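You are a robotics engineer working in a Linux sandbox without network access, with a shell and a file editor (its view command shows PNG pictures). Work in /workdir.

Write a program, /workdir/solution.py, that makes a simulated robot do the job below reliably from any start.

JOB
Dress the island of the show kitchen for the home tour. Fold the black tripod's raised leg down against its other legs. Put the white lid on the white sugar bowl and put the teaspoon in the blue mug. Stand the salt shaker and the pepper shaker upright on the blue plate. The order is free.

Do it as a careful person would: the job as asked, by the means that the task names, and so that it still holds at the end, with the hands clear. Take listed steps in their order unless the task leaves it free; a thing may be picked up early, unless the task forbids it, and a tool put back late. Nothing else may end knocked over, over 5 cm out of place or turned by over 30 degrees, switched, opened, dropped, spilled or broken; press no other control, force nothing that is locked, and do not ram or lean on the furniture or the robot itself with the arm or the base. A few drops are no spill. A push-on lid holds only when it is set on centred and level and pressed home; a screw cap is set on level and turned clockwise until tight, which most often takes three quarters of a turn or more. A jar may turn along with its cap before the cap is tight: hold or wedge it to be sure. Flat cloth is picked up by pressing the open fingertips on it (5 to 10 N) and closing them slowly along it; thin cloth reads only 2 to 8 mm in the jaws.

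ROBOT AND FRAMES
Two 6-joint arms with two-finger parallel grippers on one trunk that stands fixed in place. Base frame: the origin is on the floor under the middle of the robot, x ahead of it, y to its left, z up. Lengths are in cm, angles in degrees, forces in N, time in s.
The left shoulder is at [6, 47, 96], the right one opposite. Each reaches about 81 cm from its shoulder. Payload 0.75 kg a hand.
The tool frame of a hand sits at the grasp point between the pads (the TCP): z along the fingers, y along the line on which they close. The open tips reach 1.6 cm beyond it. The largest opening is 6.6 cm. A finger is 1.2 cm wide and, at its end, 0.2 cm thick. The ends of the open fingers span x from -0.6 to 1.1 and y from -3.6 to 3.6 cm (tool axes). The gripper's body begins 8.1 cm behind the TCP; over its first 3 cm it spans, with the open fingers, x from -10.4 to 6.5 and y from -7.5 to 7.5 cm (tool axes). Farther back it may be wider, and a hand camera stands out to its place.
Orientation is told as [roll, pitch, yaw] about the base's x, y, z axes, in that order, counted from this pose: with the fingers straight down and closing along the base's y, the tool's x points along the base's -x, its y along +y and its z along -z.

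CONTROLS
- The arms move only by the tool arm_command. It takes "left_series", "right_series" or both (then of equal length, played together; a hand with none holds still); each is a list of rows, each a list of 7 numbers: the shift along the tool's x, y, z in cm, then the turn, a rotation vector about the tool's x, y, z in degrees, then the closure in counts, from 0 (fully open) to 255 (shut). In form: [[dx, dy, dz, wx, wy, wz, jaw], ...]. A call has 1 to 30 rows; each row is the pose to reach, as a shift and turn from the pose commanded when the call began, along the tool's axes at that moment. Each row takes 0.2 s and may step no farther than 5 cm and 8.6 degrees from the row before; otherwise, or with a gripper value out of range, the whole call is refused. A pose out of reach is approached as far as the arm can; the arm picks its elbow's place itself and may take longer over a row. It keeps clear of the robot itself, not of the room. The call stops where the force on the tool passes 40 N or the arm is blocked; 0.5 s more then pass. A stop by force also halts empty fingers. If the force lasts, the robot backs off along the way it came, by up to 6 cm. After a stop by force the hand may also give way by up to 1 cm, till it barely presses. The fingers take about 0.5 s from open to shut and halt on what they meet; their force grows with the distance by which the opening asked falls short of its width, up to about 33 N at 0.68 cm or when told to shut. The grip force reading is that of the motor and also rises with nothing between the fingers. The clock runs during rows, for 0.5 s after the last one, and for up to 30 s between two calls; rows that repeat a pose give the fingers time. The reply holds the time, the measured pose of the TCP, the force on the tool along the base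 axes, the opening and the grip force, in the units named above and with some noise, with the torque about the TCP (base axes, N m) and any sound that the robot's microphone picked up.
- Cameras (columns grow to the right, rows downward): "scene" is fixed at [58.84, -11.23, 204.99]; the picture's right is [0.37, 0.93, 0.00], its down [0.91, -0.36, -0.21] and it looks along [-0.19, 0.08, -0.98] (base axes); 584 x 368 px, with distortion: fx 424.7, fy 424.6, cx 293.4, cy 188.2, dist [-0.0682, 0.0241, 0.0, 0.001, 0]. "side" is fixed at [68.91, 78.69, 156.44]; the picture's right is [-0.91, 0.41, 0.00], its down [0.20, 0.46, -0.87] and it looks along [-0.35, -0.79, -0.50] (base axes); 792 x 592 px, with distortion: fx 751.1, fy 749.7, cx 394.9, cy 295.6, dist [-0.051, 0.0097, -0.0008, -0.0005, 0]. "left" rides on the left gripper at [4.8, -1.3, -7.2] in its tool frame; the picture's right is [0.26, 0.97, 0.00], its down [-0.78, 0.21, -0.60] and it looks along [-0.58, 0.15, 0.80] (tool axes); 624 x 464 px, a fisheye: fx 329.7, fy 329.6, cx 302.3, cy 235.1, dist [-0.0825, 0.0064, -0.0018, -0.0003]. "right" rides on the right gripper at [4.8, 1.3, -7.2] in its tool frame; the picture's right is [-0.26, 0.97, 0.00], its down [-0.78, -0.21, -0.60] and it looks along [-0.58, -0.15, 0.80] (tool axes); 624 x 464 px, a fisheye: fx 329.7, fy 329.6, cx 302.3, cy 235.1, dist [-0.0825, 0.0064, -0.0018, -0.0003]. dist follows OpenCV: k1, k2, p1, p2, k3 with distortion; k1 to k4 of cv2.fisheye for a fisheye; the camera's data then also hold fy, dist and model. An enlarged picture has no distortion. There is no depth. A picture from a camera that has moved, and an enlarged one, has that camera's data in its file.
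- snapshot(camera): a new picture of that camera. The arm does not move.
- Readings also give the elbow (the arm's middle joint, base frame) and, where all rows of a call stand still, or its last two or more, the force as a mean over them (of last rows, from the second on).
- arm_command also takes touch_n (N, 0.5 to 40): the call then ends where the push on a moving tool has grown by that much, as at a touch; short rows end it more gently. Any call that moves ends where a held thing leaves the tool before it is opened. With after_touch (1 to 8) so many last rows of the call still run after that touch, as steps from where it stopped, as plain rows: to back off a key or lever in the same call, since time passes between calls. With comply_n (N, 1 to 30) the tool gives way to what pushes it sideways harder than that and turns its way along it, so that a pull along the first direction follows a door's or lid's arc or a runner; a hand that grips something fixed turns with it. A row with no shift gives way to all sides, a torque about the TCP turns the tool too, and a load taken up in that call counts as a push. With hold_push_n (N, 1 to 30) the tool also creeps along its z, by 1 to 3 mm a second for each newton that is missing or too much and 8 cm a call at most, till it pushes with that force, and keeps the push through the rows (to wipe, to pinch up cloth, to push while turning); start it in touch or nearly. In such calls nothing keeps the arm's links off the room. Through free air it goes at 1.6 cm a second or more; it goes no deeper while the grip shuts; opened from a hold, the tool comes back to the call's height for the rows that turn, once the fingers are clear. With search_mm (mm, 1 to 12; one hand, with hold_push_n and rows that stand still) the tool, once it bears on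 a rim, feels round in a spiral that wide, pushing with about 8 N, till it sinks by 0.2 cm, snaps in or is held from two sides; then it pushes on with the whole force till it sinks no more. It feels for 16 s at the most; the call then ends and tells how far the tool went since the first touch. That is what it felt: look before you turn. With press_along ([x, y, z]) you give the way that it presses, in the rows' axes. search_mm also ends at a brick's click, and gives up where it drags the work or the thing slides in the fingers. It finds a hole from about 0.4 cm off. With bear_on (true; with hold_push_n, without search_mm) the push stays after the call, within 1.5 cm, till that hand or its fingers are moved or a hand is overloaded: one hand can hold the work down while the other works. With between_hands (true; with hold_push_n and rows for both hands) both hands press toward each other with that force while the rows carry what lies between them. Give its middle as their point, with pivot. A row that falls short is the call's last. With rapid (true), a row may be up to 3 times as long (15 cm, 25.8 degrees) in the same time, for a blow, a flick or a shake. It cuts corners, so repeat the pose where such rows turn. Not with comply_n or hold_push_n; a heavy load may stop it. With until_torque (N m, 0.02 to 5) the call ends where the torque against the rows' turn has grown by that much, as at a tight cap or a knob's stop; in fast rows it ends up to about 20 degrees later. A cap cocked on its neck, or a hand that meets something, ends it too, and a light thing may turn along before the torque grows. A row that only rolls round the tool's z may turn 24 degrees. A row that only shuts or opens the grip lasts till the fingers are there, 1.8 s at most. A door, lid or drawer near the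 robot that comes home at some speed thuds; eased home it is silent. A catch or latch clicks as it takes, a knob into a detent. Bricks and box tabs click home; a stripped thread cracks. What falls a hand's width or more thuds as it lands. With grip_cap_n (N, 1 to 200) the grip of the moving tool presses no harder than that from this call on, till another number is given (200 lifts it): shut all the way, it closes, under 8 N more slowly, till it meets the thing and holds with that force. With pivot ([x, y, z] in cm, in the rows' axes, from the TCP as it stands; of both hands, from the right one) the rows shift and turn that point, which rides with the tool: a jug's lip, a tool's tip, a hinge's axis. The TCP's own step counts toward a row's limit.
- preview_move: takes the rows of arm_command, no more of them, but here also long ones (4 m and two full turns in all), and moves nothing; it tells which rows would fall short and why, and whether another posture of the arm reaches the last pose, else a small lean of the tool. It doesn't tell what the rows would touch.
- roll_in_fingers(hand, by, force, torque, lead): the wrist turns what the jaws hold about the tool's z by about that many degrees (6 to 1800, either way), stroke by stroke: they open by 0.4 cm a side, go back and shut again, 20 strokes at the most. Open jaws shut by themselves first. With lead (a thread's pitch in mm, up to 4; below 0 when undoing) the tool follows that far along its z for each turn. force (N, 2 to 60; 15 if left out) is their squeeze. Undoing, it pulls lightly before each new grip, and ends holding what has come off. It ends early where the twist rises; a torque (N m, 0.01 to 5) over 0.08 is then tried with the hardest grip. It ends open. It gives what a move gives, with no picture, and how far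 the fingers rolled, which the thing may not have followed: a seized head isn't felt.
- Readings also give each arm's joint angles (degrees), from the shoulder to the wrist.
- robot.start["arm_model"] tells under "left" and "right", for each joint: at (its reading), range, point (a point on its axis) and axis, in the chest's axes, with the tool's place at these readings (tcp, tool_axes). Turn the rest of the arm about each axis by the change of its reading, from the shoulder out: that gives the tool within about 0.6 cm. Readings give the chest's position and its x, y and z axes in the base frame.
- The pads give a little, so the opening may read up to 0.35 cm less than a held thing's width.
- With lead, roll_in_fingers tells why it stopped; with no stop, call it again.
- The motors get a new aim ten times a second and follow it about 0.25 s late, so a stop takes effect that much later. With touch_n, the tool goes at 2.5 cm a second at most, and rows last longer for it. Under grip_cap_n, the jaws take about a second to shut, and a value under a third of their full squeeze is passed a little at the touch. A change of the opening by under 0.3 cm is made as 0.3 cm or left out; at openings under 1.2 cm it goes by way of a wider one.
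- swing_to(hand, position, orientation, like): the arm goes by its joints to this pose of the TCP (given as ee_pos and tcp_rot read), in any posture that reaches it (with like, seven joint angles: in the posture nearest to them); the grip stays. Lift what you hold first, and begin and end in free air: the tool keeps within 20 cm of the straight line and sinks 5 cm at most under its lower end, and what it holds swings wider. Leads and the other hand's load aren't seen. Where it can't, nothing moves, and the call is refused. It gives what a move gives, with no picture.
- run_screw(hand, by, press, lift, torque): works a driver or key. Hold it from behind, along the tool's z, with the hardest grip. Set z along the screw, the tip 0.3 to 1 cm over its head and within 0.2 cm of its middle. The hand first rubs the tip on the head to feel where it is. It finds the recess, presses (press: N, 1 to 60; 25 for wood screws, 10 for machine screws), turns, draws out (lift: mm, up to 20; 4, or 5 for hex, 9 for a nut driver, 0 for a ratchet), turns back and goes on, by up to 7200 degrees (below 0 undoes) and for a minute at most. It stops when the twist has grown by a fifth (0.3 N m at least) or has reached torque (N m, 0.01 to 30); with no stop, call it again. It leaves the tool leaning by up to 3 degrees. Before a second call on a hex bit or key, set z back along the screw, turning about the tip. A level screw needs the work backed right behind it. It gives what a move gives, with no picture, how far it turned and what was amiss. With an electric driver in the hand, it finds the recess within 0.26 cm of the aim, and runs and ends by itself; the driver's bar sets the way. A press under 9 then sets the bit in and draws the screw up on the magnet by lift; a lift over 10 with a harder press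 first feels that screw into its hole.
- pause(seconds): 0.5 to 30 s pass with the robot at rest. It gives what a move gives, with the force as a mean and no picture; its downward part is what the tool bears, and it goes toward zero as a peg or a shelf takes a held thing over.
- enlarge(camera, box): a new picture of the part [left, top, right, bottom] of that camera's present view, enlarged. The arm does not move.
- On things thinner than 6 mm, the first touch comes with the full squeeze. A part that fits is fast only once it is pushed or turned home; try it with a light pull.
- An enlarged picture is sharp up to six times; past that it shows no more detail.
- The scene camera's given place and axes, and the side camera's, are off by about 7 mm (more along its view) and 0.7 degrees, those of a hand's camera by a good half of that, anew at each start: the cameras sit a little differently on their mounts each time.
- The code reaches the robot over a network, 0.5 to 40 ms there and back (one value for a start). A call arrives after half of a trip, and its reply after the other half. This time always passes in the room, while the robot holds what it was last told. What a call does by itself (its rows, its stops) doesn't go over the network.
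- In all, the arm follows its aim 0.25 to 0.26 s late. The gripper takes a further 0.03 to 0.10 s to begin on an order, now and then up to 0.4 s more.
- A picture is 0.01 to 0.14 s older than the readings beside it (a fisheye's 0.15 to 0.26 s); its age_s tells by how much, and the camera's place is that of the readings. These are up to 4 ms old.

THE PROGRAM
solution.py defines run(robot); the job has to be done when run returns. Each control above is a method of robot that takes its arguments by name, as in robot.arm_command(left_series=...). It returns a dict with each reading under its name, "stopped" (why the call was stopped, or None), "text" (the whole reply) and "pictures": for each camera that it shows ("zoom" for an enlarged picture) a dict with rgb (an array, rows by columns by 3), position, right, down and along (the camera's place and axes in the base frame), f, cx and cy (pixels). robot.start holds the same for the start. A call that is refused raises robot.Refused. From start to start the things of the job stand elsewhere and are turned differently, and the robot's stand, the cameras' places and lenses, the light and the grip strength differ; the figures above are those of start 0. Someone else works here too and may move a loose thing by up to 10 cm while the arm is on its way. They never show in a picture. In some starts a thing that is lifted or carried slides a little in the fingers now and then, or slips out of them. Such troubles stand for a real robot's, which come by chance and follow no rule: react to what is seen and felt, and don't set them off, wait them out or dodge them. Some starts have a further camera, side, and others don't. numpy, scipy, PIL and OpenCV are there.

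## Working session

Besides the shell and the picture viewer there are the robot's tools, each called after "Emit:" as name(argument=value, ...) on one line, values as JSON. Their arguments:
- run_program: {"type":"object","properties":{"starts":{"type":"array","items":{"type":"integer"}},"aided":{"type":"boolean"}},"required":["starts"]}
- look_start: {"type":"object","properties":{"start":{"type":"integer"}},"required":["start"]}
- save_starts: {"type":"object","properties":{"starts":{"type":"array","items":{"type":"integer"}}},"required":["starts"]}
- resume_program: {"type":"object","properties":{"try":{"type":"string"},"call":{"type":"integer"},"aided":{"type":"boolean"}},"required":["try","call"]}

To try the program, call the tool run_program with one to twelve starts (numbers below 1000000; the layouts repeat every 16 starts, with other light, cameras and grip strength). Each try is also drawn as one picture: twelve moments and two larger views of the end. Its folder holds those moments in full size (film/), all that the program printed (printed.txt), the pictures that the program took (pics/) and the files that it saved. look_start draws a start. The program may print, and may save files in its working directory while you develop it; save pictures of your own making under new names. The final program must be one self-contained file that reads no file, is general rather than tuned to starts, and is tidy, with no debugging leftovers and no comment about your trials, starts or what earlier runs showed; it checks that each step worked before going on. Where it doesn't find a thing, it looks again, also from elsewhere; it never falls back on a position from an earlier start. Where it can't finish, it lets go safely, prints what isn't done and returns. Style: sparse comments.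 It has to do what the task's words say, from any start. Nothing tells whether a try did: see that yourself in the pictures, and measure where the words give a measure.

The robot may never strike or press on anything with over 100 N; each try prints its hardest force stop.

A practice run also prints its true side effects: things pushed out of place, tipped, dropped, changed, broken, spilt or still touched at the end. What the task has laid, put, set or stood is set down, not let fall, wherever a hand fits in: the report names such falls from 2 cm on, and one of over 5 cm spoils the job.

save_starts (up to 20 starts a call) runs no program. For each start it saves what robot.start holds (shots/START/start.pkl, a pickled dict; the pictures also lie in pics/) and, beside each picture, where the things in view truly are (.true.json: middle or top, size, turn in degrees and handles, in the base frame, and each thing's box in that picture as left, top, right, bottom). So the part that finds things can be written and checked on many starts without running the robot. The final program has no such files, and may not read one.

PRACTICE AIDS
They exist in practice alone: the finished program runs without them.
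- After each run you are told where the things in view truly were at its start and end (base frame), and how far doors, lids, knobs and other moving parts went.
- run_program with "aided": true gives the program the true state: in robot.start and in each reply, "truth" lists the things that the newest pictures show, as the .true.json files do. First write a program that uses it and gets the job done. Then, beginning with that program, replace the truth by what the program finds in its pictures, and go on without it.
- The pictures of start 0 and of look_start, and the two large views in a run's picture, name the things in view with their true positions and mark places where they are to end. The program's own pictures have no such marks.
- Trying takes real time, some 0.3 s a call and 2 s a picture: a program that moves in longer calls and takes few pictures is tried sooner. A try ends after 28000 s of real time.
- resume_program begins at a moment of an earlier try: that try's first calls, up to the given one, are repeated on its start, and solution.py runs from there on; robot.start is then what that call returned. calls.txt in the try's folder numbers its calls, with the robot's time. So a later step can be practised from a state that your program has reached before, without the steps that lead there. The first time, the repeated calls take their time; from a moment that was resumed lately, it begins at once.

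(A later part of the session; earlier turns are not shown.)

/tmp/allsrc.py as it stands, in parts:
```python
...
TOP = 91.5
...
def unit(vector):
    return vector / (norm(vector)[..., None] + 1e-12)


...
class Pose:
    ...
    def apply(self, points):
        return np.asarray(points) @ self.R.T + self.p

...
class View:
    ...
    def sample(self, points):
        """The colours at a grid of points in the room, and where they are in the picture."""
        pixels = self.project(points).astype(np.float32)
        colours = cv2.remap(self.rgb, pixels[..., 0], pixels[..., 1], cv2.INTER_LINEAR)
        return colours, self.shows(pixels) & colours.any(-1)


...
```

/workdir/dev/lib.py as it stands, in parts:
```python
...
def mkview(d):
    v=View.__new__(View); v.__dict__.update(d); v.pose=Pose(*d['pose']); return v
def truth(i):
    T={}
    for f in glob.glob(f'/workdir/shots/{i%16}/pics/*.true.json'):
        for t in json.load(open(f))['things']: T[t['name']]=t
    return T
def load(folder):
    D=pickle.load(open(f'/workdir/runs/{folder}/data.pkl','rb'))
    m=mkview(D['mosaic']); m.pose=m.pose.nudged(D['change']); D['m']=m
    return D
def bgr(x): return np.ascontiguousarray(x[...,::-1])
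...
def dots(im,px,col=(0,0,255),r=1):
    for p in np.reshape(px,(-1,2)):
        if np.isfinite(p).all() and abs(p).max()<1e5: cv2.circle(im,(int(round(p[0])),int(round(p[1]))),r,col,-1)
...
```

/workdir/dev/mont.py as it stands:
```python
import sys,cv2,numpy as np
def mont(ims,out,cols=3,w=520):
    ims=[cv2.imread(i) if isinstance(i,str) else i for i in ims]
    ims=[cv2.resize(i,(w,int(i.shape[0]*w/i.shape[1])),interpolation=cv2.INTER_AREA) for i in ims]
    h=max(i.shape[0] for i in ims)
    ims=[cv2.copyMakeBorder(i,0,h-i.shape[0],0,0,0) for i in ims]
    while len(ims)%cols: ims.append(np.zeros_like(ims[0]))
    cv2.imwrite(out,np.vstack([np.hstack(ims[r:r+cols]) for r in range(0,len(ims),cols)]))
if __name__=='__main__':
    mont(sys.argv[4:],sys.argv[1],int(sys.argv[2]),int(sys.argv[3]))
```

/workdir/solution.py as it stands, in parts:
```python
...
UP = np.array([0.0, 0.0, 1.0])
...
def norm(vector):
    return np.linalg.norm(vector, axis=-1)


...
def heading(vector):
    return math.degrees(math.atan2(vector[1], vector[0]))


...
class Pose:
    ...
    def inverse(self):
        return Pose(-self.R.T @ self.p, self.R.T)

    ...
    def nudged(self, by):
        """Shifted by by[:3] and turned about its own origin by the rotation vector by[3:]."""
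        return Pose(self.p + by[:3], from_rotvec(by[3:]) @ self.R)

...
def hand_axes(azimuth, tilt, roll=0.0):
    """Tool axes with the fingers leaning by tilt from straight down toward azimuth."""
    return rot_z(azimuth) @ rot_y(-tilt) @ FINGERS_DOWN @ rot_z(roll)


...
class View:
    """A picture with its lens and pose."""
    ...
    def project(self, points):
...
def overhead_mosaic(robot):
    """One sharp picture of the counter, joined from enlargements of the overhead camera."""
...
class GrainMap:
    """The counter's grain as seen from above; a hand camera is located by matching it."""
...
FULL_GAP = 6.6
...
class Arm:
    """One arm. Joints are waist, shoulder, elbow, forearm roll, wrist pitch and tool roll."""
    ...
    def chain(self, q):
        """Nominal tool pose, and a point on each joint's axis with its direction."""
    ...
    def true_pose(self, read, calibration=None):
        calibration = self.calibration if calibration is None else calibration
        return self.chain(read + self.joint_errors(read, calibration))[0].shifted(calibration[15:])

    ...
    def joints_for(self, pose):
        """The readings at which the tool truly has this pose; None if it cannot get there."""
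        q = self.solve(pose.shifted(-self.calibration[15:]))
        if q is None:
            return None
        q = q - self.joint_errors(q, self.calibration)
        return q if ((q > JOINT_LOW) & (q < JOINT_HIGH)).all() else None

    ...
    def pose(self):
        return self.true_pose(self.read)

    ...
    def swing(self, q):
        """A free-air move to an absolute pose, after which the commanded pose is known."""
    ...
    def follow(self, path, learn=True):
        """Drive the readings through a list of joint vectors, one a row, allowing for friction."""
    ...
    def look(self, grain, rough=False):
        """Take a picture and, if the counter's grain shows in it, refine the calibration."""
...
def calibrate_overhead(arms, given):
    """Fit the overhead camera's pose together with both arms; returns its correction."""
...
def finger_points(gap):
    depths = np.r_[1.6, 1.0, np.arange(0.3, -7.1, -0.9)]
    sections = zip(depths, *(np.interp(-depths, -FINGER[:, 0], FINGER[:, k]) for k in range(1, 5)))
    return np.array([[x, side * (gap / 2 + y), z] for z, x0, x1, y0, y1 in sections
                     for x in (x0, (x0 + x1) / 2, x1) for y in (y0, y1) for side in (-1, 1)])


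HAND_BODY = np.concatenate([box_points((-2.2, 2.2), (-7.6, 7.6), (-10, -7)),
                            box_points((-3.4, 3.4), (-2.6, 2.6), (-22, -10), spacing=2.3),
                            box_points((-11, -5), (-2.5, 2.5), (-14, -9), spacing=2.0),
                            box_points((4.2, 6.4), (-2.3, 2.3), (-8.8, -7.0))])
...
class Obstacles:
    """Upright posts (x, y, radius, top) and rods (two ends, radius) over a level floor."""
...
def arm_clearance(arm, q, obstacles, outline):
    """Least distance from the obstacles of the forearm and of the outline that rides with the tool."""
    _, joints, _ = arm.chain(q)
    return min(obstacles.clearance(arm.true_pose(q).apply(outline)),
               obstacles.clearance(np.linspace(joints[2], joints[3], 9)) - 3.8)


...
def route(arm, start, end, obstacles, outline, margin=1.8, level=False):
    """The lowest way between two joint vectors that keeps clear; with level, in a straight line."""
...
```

```bash
cd /workdir; cat > dev/t_close.py <<'EOF'

import pickle,time,json,glob
CALIBRATION_VIEWS = [(42, 25, 114, 0, 0, 0), (35, 35, 115, 30, 50, 0), (50, 35, 114, 75, 50, 0), (35, 20, 114, 90, 40, -165),
                     (35, 35, 115, 45, 50, -150), (55, 20, 115, 0, 50, 150), (35, 35, 115, -45, 40, 150), (40, 5, 114, -30, 50, 0)]
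def run(robot):
    arms=[Arm(robot,s) for s in ('left','right')]; out=open('log.txt','w'); D={'pics':[]}
    slab=Obstacles(floor=109); outline=np.r_[HAND_BODY,finger_points(FULL_GAP)]
    def parked(a): return a.joints_for(Pose(np.array([23,a.outward*64,118.]),hand_axes(a.outward*45,0)))
    for a in arms: a.swing(parked(a))
    mosaic=overhead_mosaic(robot); grain=GrainMap(mosaic)
    for a in arms:
        for x,y,z,az,tilt,roll in CALIBRATION_VIEWS:
            p=np.array([x,y*a.outward,z],float); o=a.outward
            q=a.joints_for(Pose(p,hand_axes(heading(p-a.shoulder)-o*az,tilt,o*roll)))
            path=None if q is None else route(a,a.read,q,slab,outline)
            if path is None: continue
            a.follow(path); a.look(grain,rough=True)
        a.follow(route(a,a.read,parked(a),slab,outline))
    D['raw']=[list(a.sightings) for a in arms]
    ch=calibrate_overhead(arms,mosaic.pose)
    D.update(mosaic=mosaic.__dict__|{'pose':(mosaic.pose.p,mosaic.pose.R)},change=ch,start={k:v for k,v in robot.start.items()})
    mosaic.pose=mosaic.pose.nudged(ch); grain=GrainMap(mosaic)
    P={'lid':(54.9+.4,-22.1+.5,3.9,95.1),'bowl':(71.6+.4,-26.6+.6,4.5,98),'mug':(54.7+.4,-38.7+.5,4,101),'pepper':(46.9,7.2,2.1,100.3),'salt':(47.9,26.7,2.1,100.3),'plate':(66.3,12,10,93.5),'bread':(73.4,-43.5,10,94)}
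    obst=Obstacles(posts=list(P.values())+[(57.5,-43.5,2,100),(76,-7,5,101.5)],rods=[(np.array([49.9,-10.4,95.8]),np.array([37.5,-14,108]),1.8),(np.array([32,-11,93]),np.array([76,-7,95]),3.5)])
    jobs=[('right','lid',(55.3,-21.6,93.3),5.5),('right','bowl',(72,-26,95),8),('right','spoon',(43,-32.2,92.2),5),('right','mug',(55.1,-38.2,96),8),('right','leg',(43,-12,100),8),
          ('left','salt',(47.9,26.7,96),5),('left','pepper',(46.9,7.2,96),5),('left','leg',(43,-10,98),9),('left','head',(72,-7,97),10)]
    for side,name,c,back in jobs:
        a=arms[side=='right']; c=np.array(c,float)
        for tilts in ((75,70,65,60,55),(45,35)):
            best=None
            for tilt,daz,up in itertools.product(tilts,(0,15,-15,30,-30,45,-45),(0,1,2,4,6)):
                R=hand_axes(heading(c-a.shoulder)+daz,tilt); q=a.joints_for(Pose(c-R[:,2]*back+UP*up,R))
                if q is None or q[2]<50 or arm_clearance(a,q,obst,outline)<1.2: continue
                cost=-tilt+abs(daz)*.2+up*3
                if best is None or cost<best[0]: best=(cost,q)
            path=best and route(a,a.read,best[1],obst,outline)
            if not path: print('no',name,tilts,file=out); continue
            a.follow(path); n=len(a.sightings); c0=a.calibration.copy(); v=a.look(grain)
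            print(name,np.round(a.read),np.round(best[1]-a.read,2),len(a.sightings)-n,np.round(a.true_pose(a.read,c0).p-a.pose.p,2),file=out,flush=True)
            px=v.project(c); w=min(150,329*9/norm(c-v.pose.p))
            box=[max(0,px[0]-w),max(0,px[1]-w*.75),min(623,px[0]+w),min(463,px[1]+w*.75)]
            pic=robot.enlarge(camera=side,box=[float(b) for b in box])['pictures']['zoom']; z=View(pic)
            nominal=a.chain(a.read)[0]@a.mount
            z.pose=v.pose@nominal.inverse()@z.pose
            D['pics']+=[(name,side,a.read,a.pose.p,a.pose.R,u.__dict__|{'pose':(u.pose.p,u.pose.R)}) for u in (v,z)]
        if name in('leg','head') and (side,name)!=('left','leg'): a.follow(route(a,a.read,parked(a),obst,outline))
    D['cal']=[a.calibration for a in arms]
    pickle.dump(D,open('data.pkl','wb'))
EOF
cat dev/src/[123]0* dev/t_close.py > solution.py
```

```text
(no output)
```

Emit:
run_program(starts=[4], aided=true)

```text
start 4: the program ran to its end; ended at 279 s after 111 calls; force stops 0; side effects: none; picture: runs/011_start4/film.png
truly, at the start (base frame, cm): third tripod leg middle [43.1, -12.3, 102.1], turned to 45.0 degrees (shut 0.0, open 52.0); sugar bowl lid middle [54.9, -22.1, 93.3], turned 86.0 degrees; sugar bowl middle [71.6, -26.6, 94.7], turned 11.0 degrees; teaspoon middle [42.6, -32.7, 92.2], turned -79.0 degrees; mug blue top [54.7, -38.7, 92.2], turned -60.0 degrees; pepper shaker middle [46.7, 6.7, 95.9], turned 39.0 degrees; side plate top [66.1, 11.4, 92.1], turned -111.0 degrees; salt shaker middle [47.8, 26.2, 95.9], turned -112.0 degrees; second tripod leg middle [40.8, -12.8, 92.8], turned to 2.2 degrees (shut 0.0, open 52.0); first tripod leg middle [40.4, -8.5, 93.0], turned to 7.7 degrees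 (shut 0.0, open 52.0); mug middle [55.6, -40.2, 96.2], turned -60.0 degrees; phone tripod middle [59.1, -9.0, 94.8], turned 97.0 degrees
truly, at the end (base frame, cm): third tripod leg middle [43.1, -12.3, 102.1], turned to 45.0 degrees (shut 0.0, open 52.0); sugar bowl lid middle [54.9, -22.1, 93.3], turned 86.0 degrees; sugar bowl middle [71.6, -26.6, 94.7], turned 11.0 degrees; teaspoon middle [44.1, -40.0, 92.2], turned -79.0 degrees; mug blue top [54.7, -38.7, 92.2], turned -60.0 degrees; pepper shaker middle [46.7, 6.7, 95.9], turned 39.0 degrees; side plate top [66.1, 11.4, 92.1], turned -111.0 degrees; salt shaker middle [47.8, 26.2, 95.9], turned -112.0 degrees
truly, parts that move: third tripod leg turns from 0 (shut) to 52 (open) degrees: 45 at the start, 45 to 45 on the way, 45 at the end; second tripod leg turns from 0 (shut) to 52 (open) degrees: 2.2 at the start, 2.2 to 2.2 on the way, 2.2 at the end; first tripod leg turns from 0 (shut) to 52 (open) degrees: 7.7 at the start, 7.7 to 7.7 on the way, 7.7 at the end; tripod extension slides from 0 (shut) to 150 (open) mm: 0 at the start, 0 to 0 on the way, 0 at the end; tripod thumb screw turns from 0 (shut) to 120 (open) degrees: 0 at the start, 0 to 0 on the way, 0 at the end; phone clamp jaw slides from 0 (shut) to 28 (open) mm: -0 at the start, -0 to -0 on the way, -0 at the end; tripod head turns from 0 (shut) to 85 (open) degrees: 85 at the start, 85 to 85 on the way, 85 at the end; dial turns from 0 (shut) to 355 (open) degrees: 0 at the start, 0 to 0 on the way, 0 at the end
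```

```bash
cd /workdir; cat runs/011_start4/log.txt; cat > /tmp/a.py <<'EOF'
import sys; sys.path.insert(0,'/workdir/dev')
from lib import *
D=load('011_start4')
ims=[]
for name,side,read,p,R,d in D['pics'][::2]:
    v=mkview(d); im=bgr(v.rgb).copy(); dots(im,v.project(Pose(p,R).apply(finger_points(6.6))),(0,255,0),1); ims.append(im)
mont(ims,'/workdir/dev/m.png',4,480)
mont([bgr(d[-1]['rgb']) for d in D['pics'][1::2]],'/workdir/dev/m2.png',4,480)
EOF
python /tmp/a.py
```

```text
lid [  38.   10.  123. -130.   33.  145.] [-0.27  0.05  0.07 -0.05  0.02 -0.07] 1 [-0.01 -0.01  0.01]
lid [ 27.   8. 107.  -1.  22.   2.] [ 0.12 -0.14  0.03 -0.36 -0.18  0.41] 1 [-0. -0.  0.]
bowl [ 34.  31.  84. -94.  46. 112.] [ 0.12 -0.1   0.18 -0.06 -0.24 -0.16] 0 [0. 0. 0.]
bowl [17. 29. 70. -1. 38.  2.] [ 0.1   0.01 -0.15  0.08  0.23 -0.03] 1 [0.01 0.   0.03]
spoon [   1.  -12.  155.  128.   48. -148.] [-0.05  0.06  0.13  0.51  0.31 -0.58] 0 [0. 0. 0.]
spoon [ 22. -16. 140.  -1.  13.   2.] [-0.07 -0.06 -0.07  0.5  -0.07 -0.72] 1 [ 0.   -0.    0.02]
mug [  -6.   -1.  141.  131.   44. -148.] [-0.05  0.09 -0.01 -0.08  0.11  0.24] 0 [0. 0. 0.]
mug [ 10.  -7. 118.  -1.  26.   2.] [-0.1   0.07 -0.05  0.14 -0.21 -0.24] 1 [ 0.01  0.01 -0.01]
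no leg (75, 70, 65, 60, 55)
leg [ 22.   8.  92.  44.  68. -78.] [ 0.13 -0.02 -0.14 -0.45 -0.05  0.57] 1 [0.01 0.01 0.  ]
salt [ -40.   -0.  143.  133.   44. -151.] [ 0.15  0.17 -0.11 -0.24  0.25  0.18] 0 [0. 0. 0.]
salt [-25.  -8. 123.  -4.  19.   4.] [-0.18 -0.09  0.17  0.68 -0.21 -0.77] 1 [0.01 0.03 0.06]
pepper [ -54.   14.  121.  132.   37. -147.] [ 0.01  0.08  0.13  0.95  0.36 -0.75] 0 [0. 0. 0.]
pepper [-43.  11. 101.  -3.  23.   3.] [ 0.1   0.01 -0.07 -0.36  0.09  0.39] 1 [-0.   -0.    0.11]
leg [ -66.   21.  102.  119.   29. -131.] [-0.08  0.03  0.    0.68 -0.15 -0.26] 1 [ 0.04 -0.02  0.09]
leg [-56.  24.  71.  -3.  40.   3.] [ 0.14 -0.09 -0.01 -0.16 -0.37  0.07] 1 [0.02 0.02 0.1 ]
no head (75, 70, 65, 60, 55)
no head (45, 35)
```

View /workdir/dev/m.png

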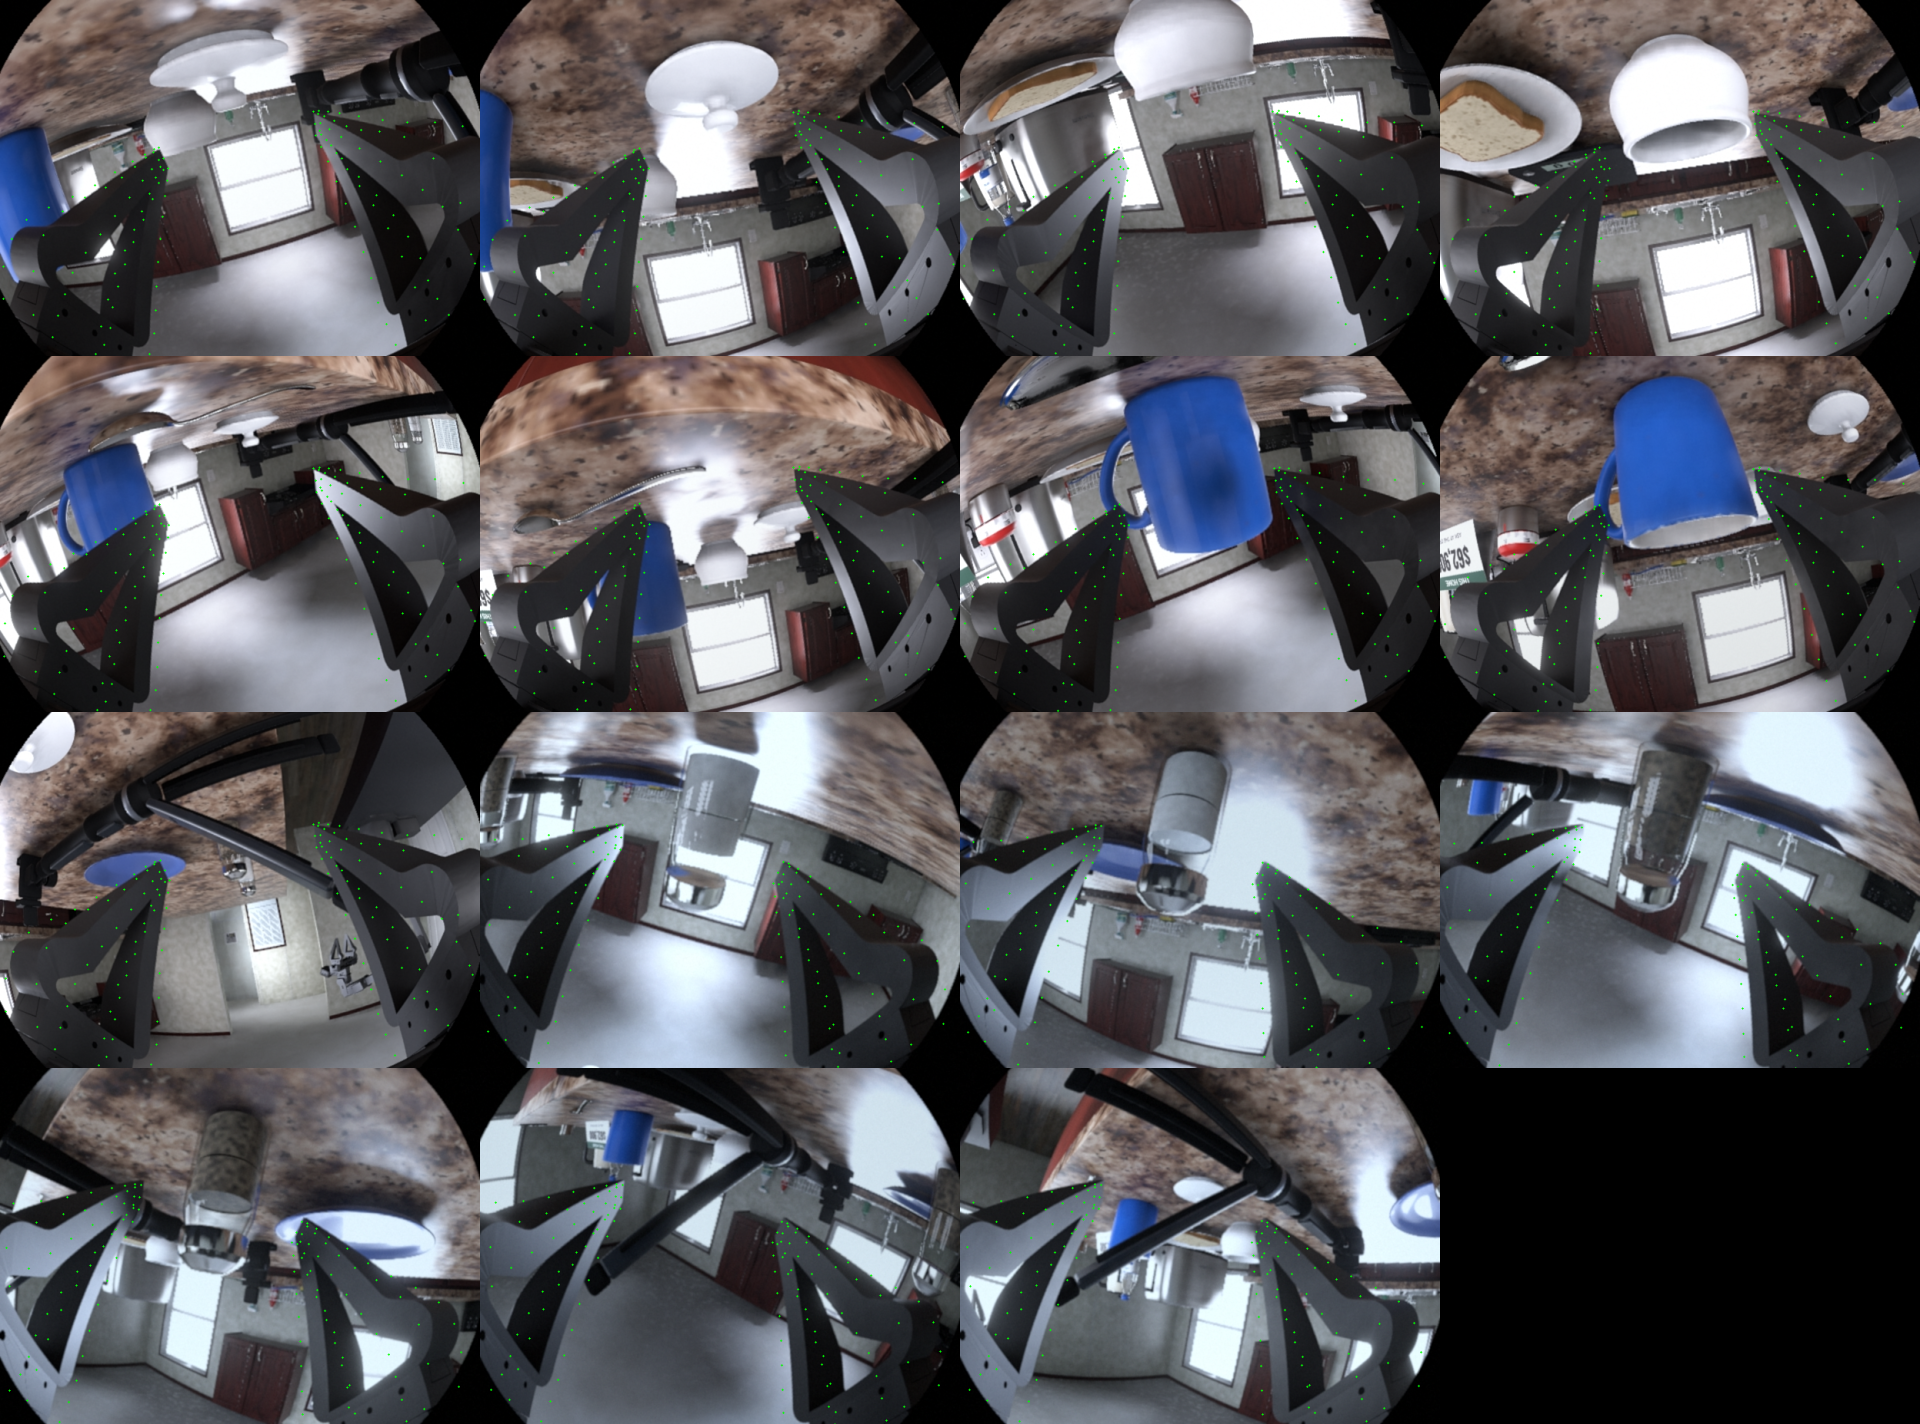

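```bash
cd /workdir; cat > /tmp/a.py <<'EOF'
import sys; sys.path.insert(0,'/workdir/dev')
from lib import *
D=load('011_start4'); m=D['m']
P=D['pics']
def side(v,c,hw,z0,z1,s):
    d=unit((np.r_[c,0]-v.pose.p)*[1,1,0]); e=np.array([d[1],-d[0],0])
    u=np.arange(-hw,hw,s); z=np.arange(z1,z0,-s)
    G=np.r_[c,0]+u[None,:,None]*e+(TOP+z)[:,None,None]*UP
    im=bgr(v.sample(G)[0]).copy()
    for k in range(-int(hw),int(hw)+1):
        for h in range(int(np.ceil(z0)),int(z1)+1): cv2.drawMarker(im,(int((k+hw)/s),int((z1-h)/s)),(0,0,255) if k and h else (0,255,0),cv2.MARKER_CROSS,7)
    print(norm((np.r_[c,0]-v.pose.p)[:2]).round(1),(v.pose.p[2]-TOP).round(1))
    return im
a=side(mkview(P[1][-1]),(55.27,-21.6),4.5,-1,4.6,0.01)
b=side(mkview(P[3][-1]),(55.27,-21.6),4.5,-1,4.6,0.01)
c=side(mkview(P[4][-1]),(72,-26),5.4,-1,8,0.012)
d=side(mkview(P[6][-1]),(72,-26),5.4,-1,8,0.012)
cv2.imwrite('dev/m.png',np.vstack([np.hstack([a,b]),np.hstack([c,d])[:,:1800]]))
ims=[side(mkview(P[k][-1]),c,3,-1,10,0.0133) for k,c in ((19,(47.95,26.7)),(21,(47.95,26.7)),(23,(46.9,7.25)),(25,(46.9,7.25)))]
cv2.imwrite('dev/m2.png',np.hstack(ims))
EOF
python /tmp/a.py
```

```text
14.0 3.8
12.7 8.4
16.3 6.9
14.6 11.0
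13.3 2.9
12.2 9.6
13.1 2.8
12.2 9.3
```

View /workdir/dev/m.png

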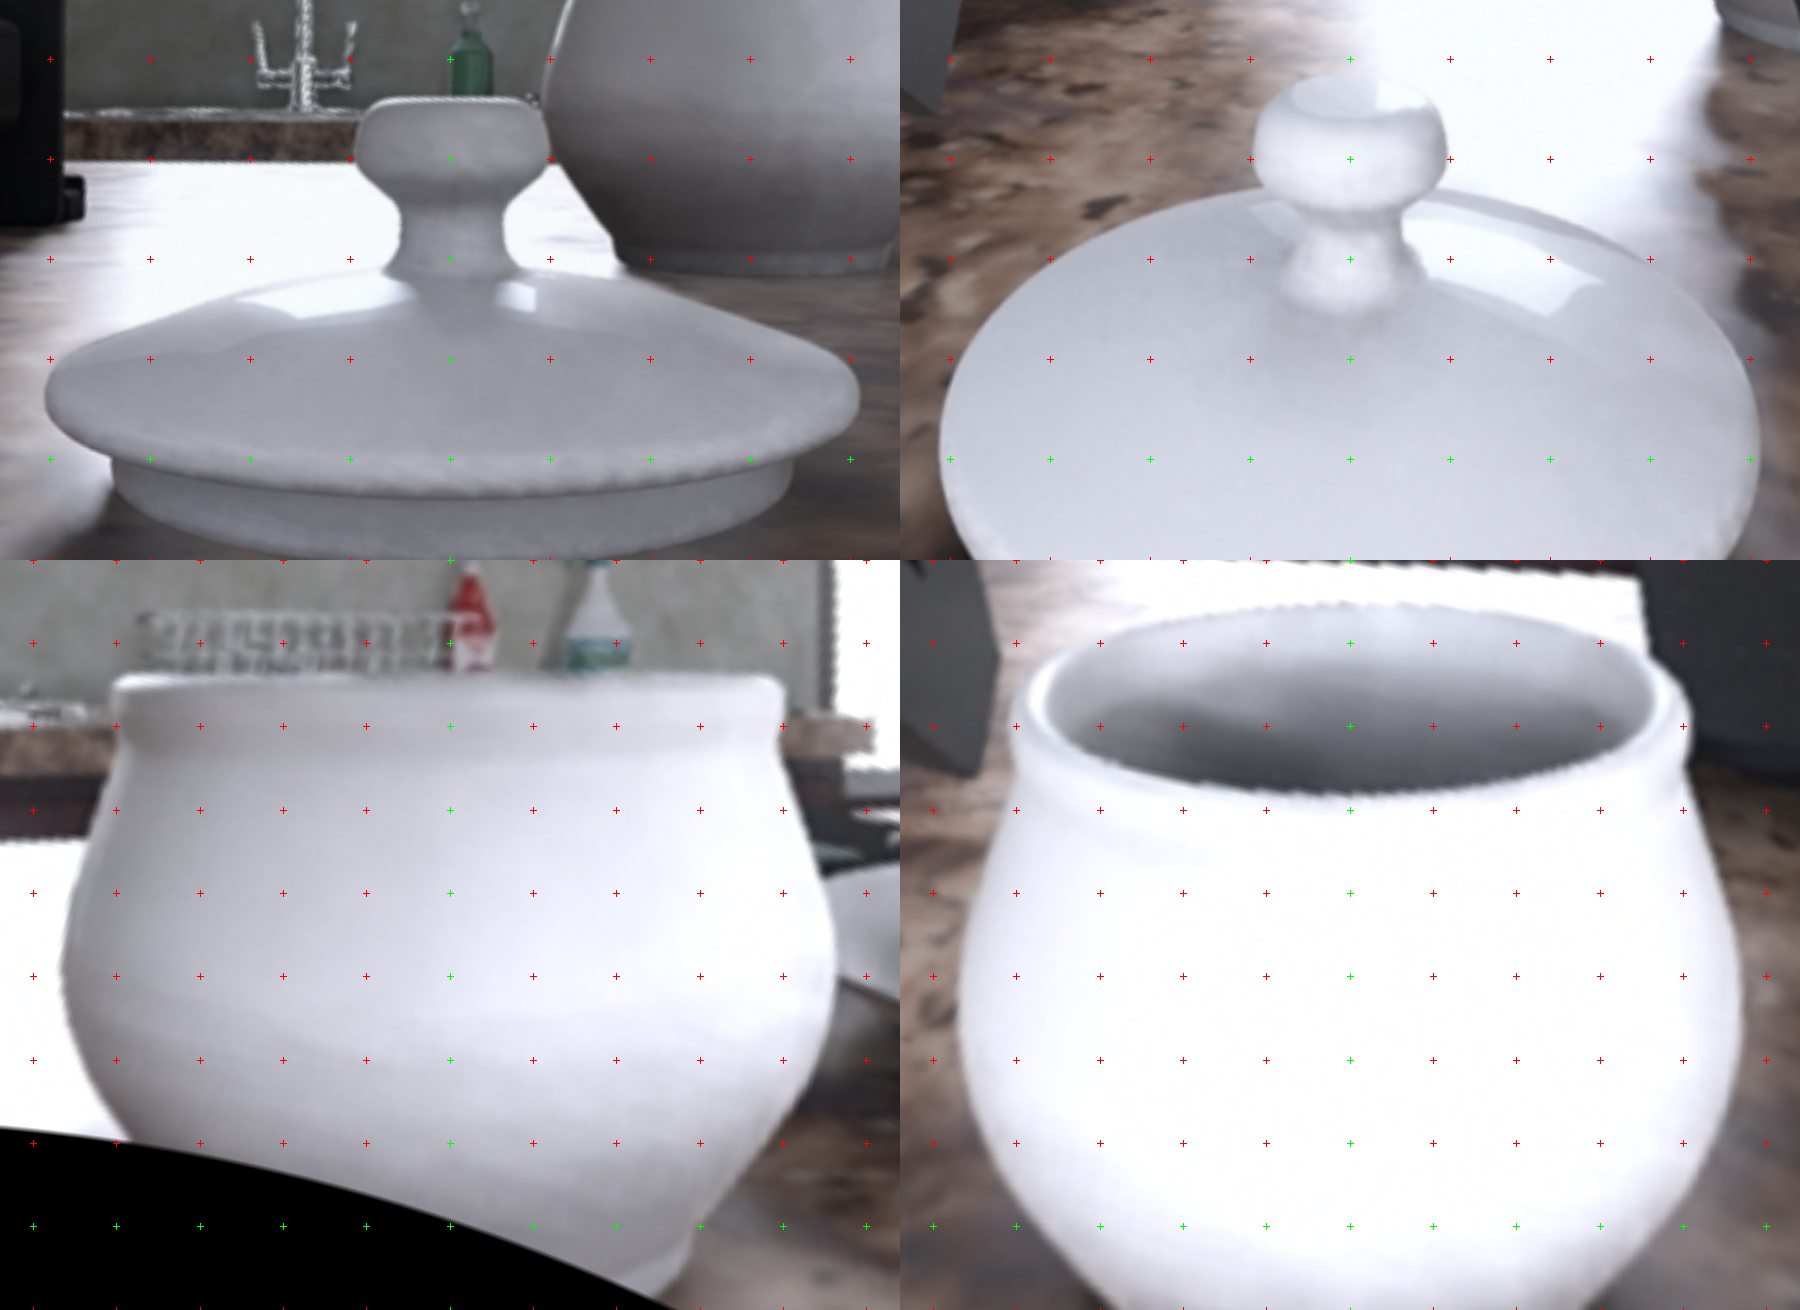

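View /workdir/dev/m2.png

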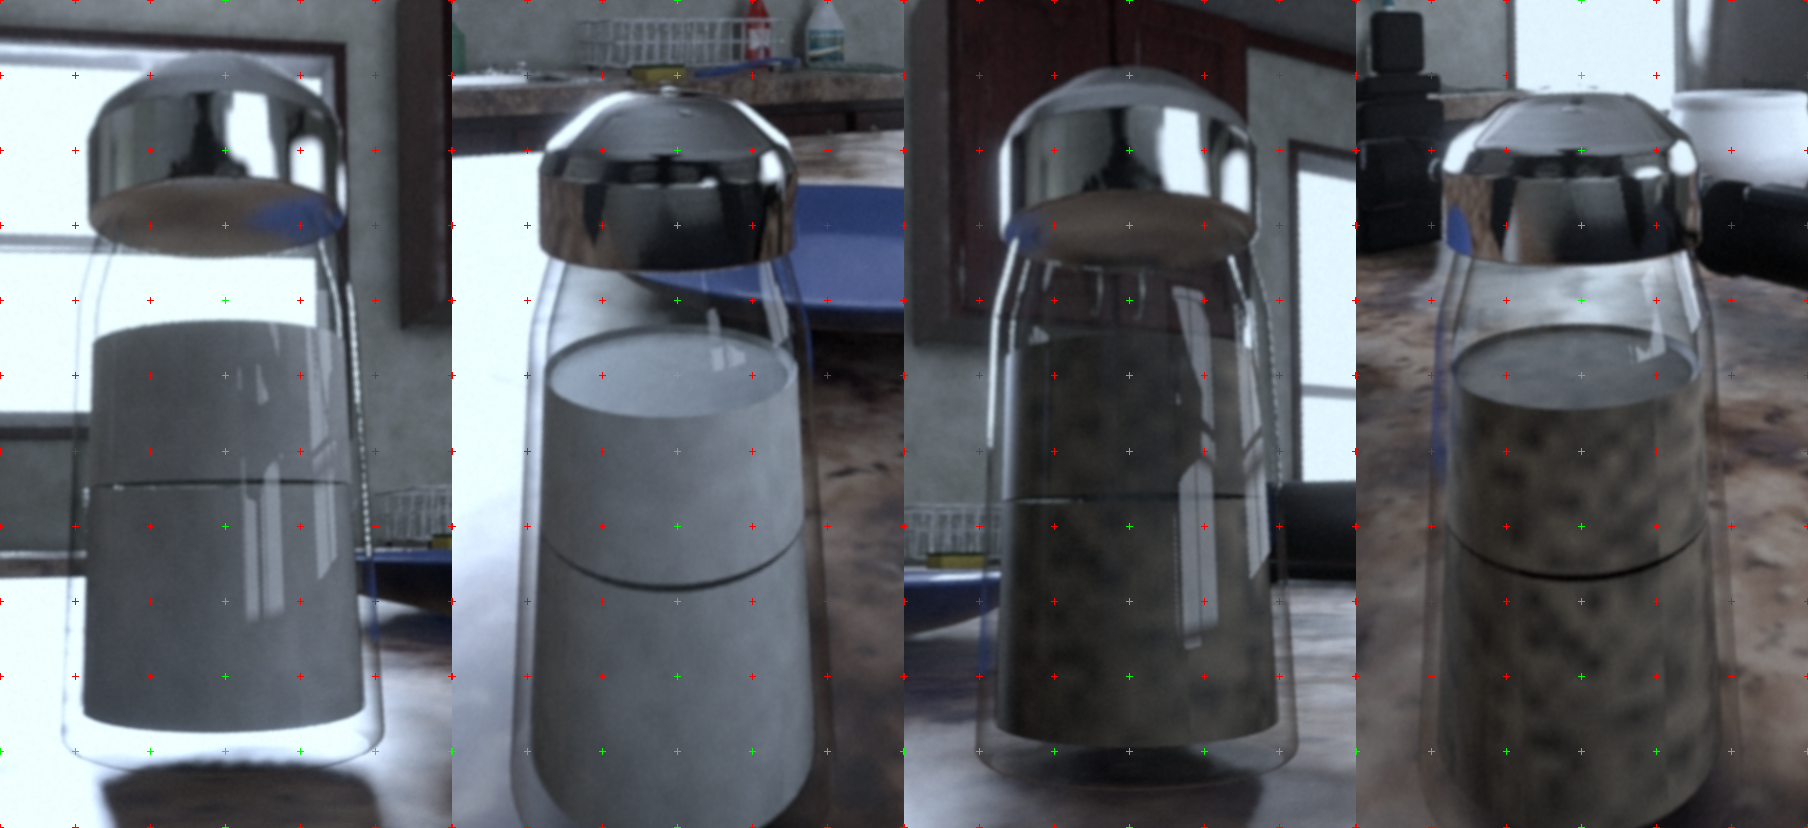

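```bash
cd /workdir; cat > /tmp/a.py <<'EOF'
import sys; sys.path.insert(0,'/workdir/dev')
from lib import *
D=load('011_start4'); m=D['m']
P=D['pics']
def plane(v,o,e1,e2,r1,r2,s,step=1):
    u=np.arange(*r1,s); z=np.arange(r2[1],r2[0],-s)
    G=o+u[None,:,None]*e1+z[:,None,None]*e2
    im=bgr(v.sample(G)[0]).copy()
    for k in range(int(np.ceil(r1[0])),int(r1[1])+1,step):
        for h in range(int(np.ceil(r2[0])),int(r2[1])+1,step): cv2.drawMarker(im,(int((k-r1[0])/s),int((r2[1]-h)/s)),(0,0,255) if k and h else (0,255,0),cv2.MARKER_CROSS,7)
    return im
a=np.radians(-79+.27); e=np.array([np.cos(a),np.sin(a),0]); f=np.cross(UP,e)
ims=[plane(m,np.array([42.6+.42,-32.7+.44,92.2]),e,f,(-8,8),(-2,2),0.01)]
for k,o in ((8,(44.1+.46,-40+.45,TOP)),(9,(44.1+.46,-40+.45,TOP)),(10,(44.1+.46,-40+.45,TOP))):
    ims.append(plane(mkview(P[k][-1]),np.array(o),e,UP,(-8,8),(-1,2.5),0.01)); print(P[k][3],mkview(P[k][-1]).pose.p)
cv2.imwrite('dev/m.png',np.vstack(ims))
EOF
python /tmp/a.py; sed -n '60,111p' runs/011_start4/calls.txt | cut -c1-60 | tr '\n' ';' | cut -c1-1500
```

```text
[ 39.12 -35.04  97.45] [ 31.58 -39.38  94.73]
[ 39.12 -35.04  97.45] [ 31.65 -39.35  94.72]
[ 39.66 -33.52  95.61] [ 31.05 -35.82  97.58]
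60 166.7 s arm_command;61 166.7 s snapshot;62 167.2 s enlarge;63 173.0 s arm_command;64 173.0 s snapshot;65 173.2 s enlarge;66 179.2 s arm_command;67 179.2 s snapshot;68 180.1 s enlarge;69 184.0 s arm_command;70 187.6 s arm_command;71 187.6 s snapshot;72 187.8 s enlarge;73 191.6 s arm_command;74 195.1 s arm_command;75 195.2 s snapshot;76 195.7 s enlarge;77 199.7 s arm_command;78 203.4 s arm_command;79 203.5 s snapshot;80 203.6 s enlarge;81 210.2 s arm_command;82 210.3 s snapshot;83 211.1 s enlarge;84 216.2 s arm_command;85 216.2 s snapshot;86 216.9 s enlarge;87 223.1 s arm_command;88 227.4 s arm_command;89 231.3 s arm_command;90 231.4 s snapshot;91 231.4 s enlarge;92 235.5 s arm_command;93 239.3 s arm_command;94 239.3 s snapshot;95 239.9 s enlarge;96 244.0 s arm_command;97 247.9 s arm_command;98 248.0 s snapshot;99 248.1 s enlarge;100 252.1 s arm_command;101 255.9 s arm_command;102 255.9 s snapshot;103 256.4 s enlarge;104 263.2 s arm_command;105 263.2 s snapshot;106 263.5 s enlarge;107 269.7 s arm_command;108 269.8 s snapshot;109 270.4 s enlarge;110 274.7 s arm_command;111 278.6 s arm_command;
```

View /workdir/dev/m.png

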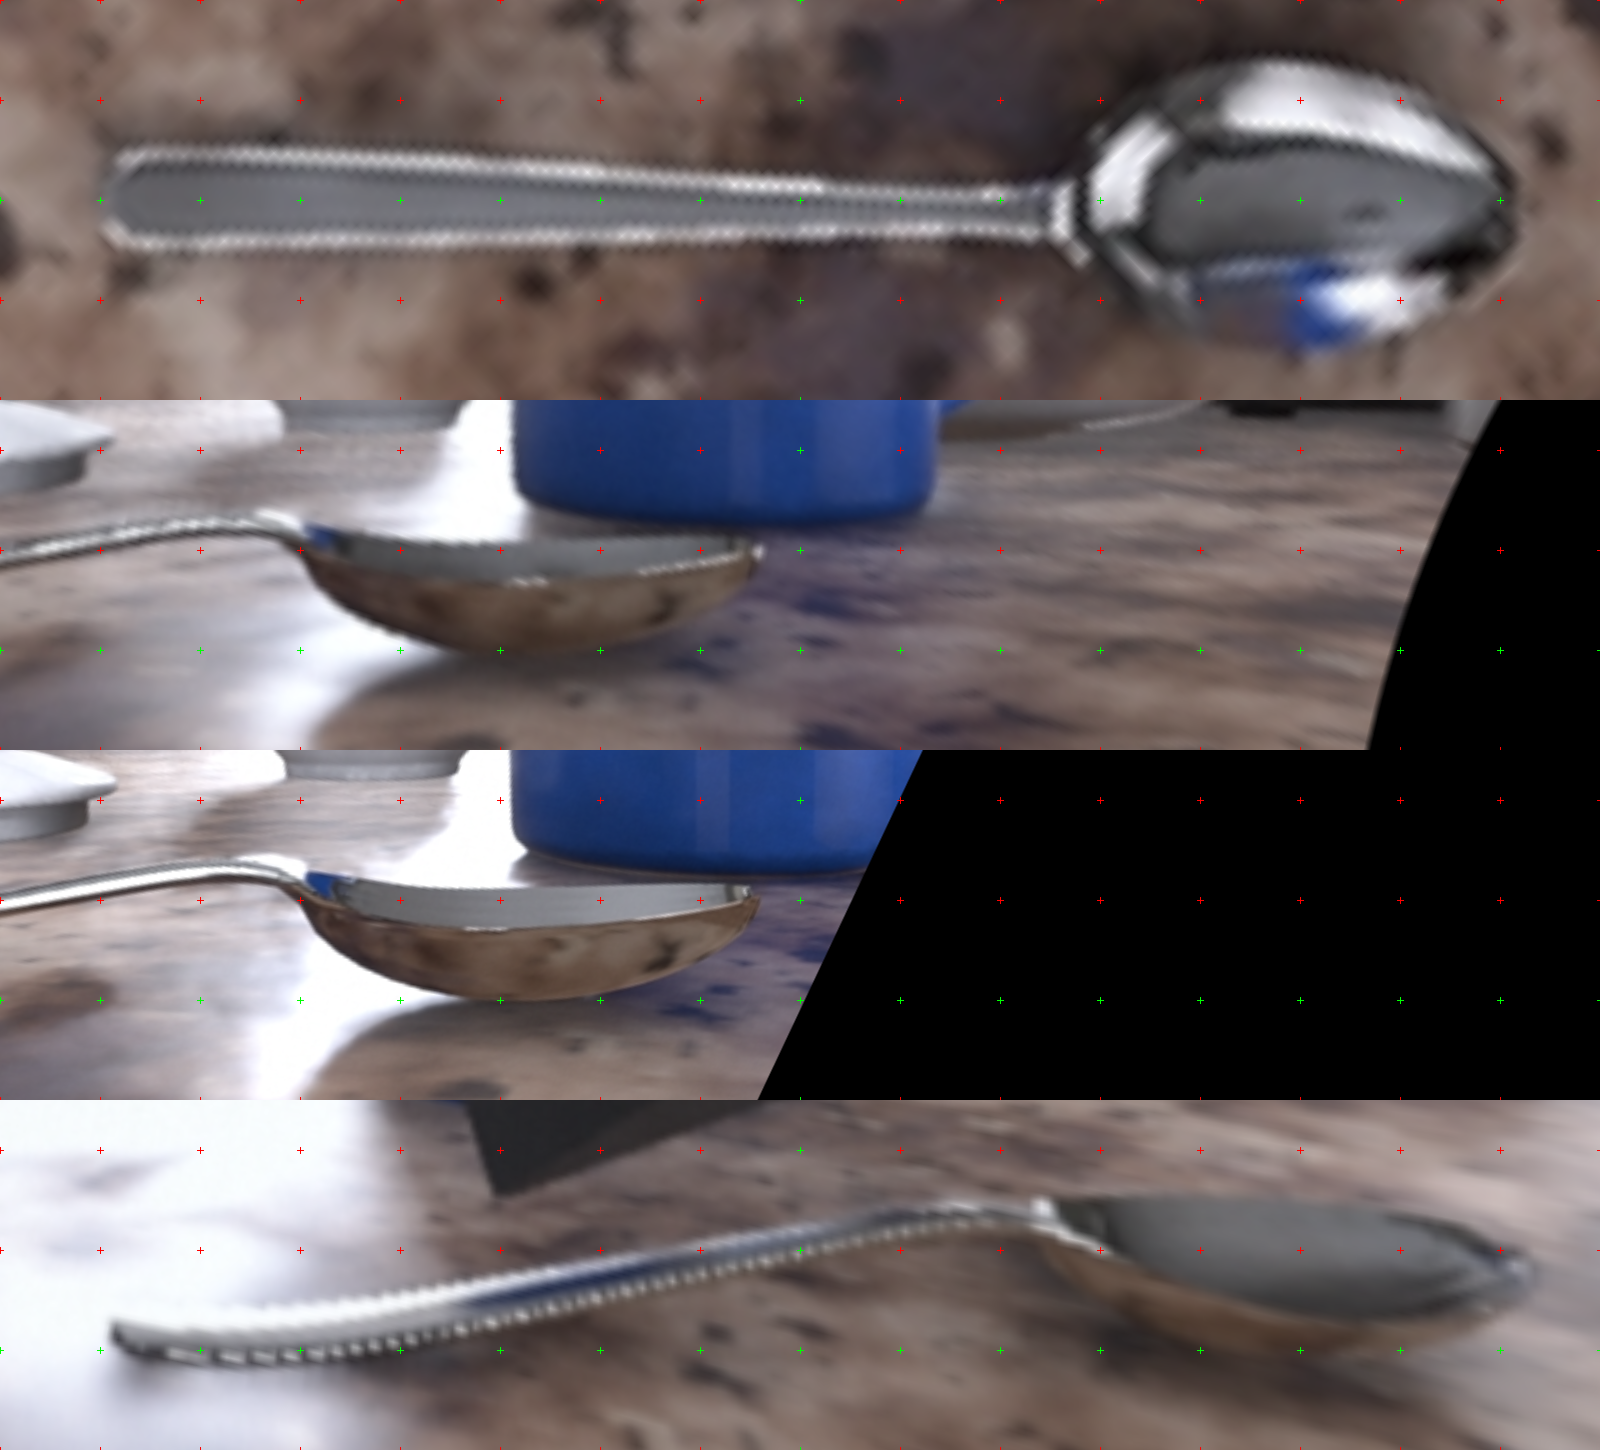

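```bash
cd /workdir; cat >> dev/lib.py <<'EOF'
def plane(v,o,e1,e2,r1,r2,s,step=1):
    u=np.arange(*r1,s); z=np.arange(r2[1],r2[0],-s)
    G=o+u[None,:,None]*e1+z[:,None,None]*e2
    im=bgr(v.sample(G)[0]).copy(); im=(255*(im/255.)**0.6).astype(np.uint8)
    for k in range(int(np.ceil(r1[0]/step))*step,int(r1[1])+1,step):
        for h in range(int(np.ceil(r2[0]/step))*step,int(r2[1])+1,step): cv2.drawMarker(im,(int((k-r1[0])/s),int((r2[1]-h)/s)),(0,0,255) if k%10 and h%10 else (0,255,0),cv2.MARKER_CROSS,7)
    return im
EOF
cat > /tmp/a.py <<'EOF'
import sys; sys.path.insert(0,'/workdir/dev')
from lib import *
D=load('011_start4'); m=D['m']
P=D['pics']
T=truth(4)
for n in T:
    if 'trip' in n or 'clamp' in n: print(T[n])
a=np.radians(6.6+.27); e=np.array([np.cos(a),np.sin(a),0]); f=np.cross(UP,e)
o=np.array([49.9+.3,-10.4+.48,TOP]); print(m.pose.p)
ims=[plane(m,o+UP*4,e,f,(-21,33),(-7,7),0.03,2)]
for k in (16,28):
    ims.append(plane(mkview(P[k][-1]),o,e,UP,(-21,33),(-1,19),0.03,2)); print(mkview(P[k][-1]).pose.p)
cv2.imwrite('dev/m.png',np.vstack(ims))
EOF
python /tmp/a.py
```

```text
{'name': 'third tripod leg', 'centre': [43.1, -12.3, 102.1], 'handles': [[40.4, -13.1, 104.5]], 'moves': 'turns', 'axis': [-0.12, 0.98, 0.17], 'pivot': [49.9, -10.3, 95.8], 'now': 45.0, 'shut_open': [0.0, 52.0]}
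{'name': 'second tripod leg', 'centre': [40.8, -12.8, 92.8], 'handles': [[37.1, -13.3, 92.6]], 'moves': 'turns', 'axis': [0.02, -0.53, 0.85], 'pivot': [50.1, -11.3, 93.5], 'now': 2.2, 'shut_open': [0.0, 52.0]}
{'name': 'first tripod leg', 'centre': [40.4, -8.5, 93.0], 'handles': [[36.7, -8.4, 92.6]], 'moves': 'turns', 'axis': [0.09, -0.3, -0.95], 'pivot': [49.8, -8.7, 93.9], 'now': 7.7, 'shut_open': [0.0, 52.0]}
{'name': 'phone tripod', 'centre': [59.1, -9.0, 94.8], 'size': [3.9, 3.9, 19.2], 'yaw': 97.0, 'tilt': 87, 'foot_top_z': [92.4, 97.3]}
[ 54.58   3.23 204.1 ]
[ 41.56 -26.56 107.52]
[ 34.11   2.11 105.63]
```

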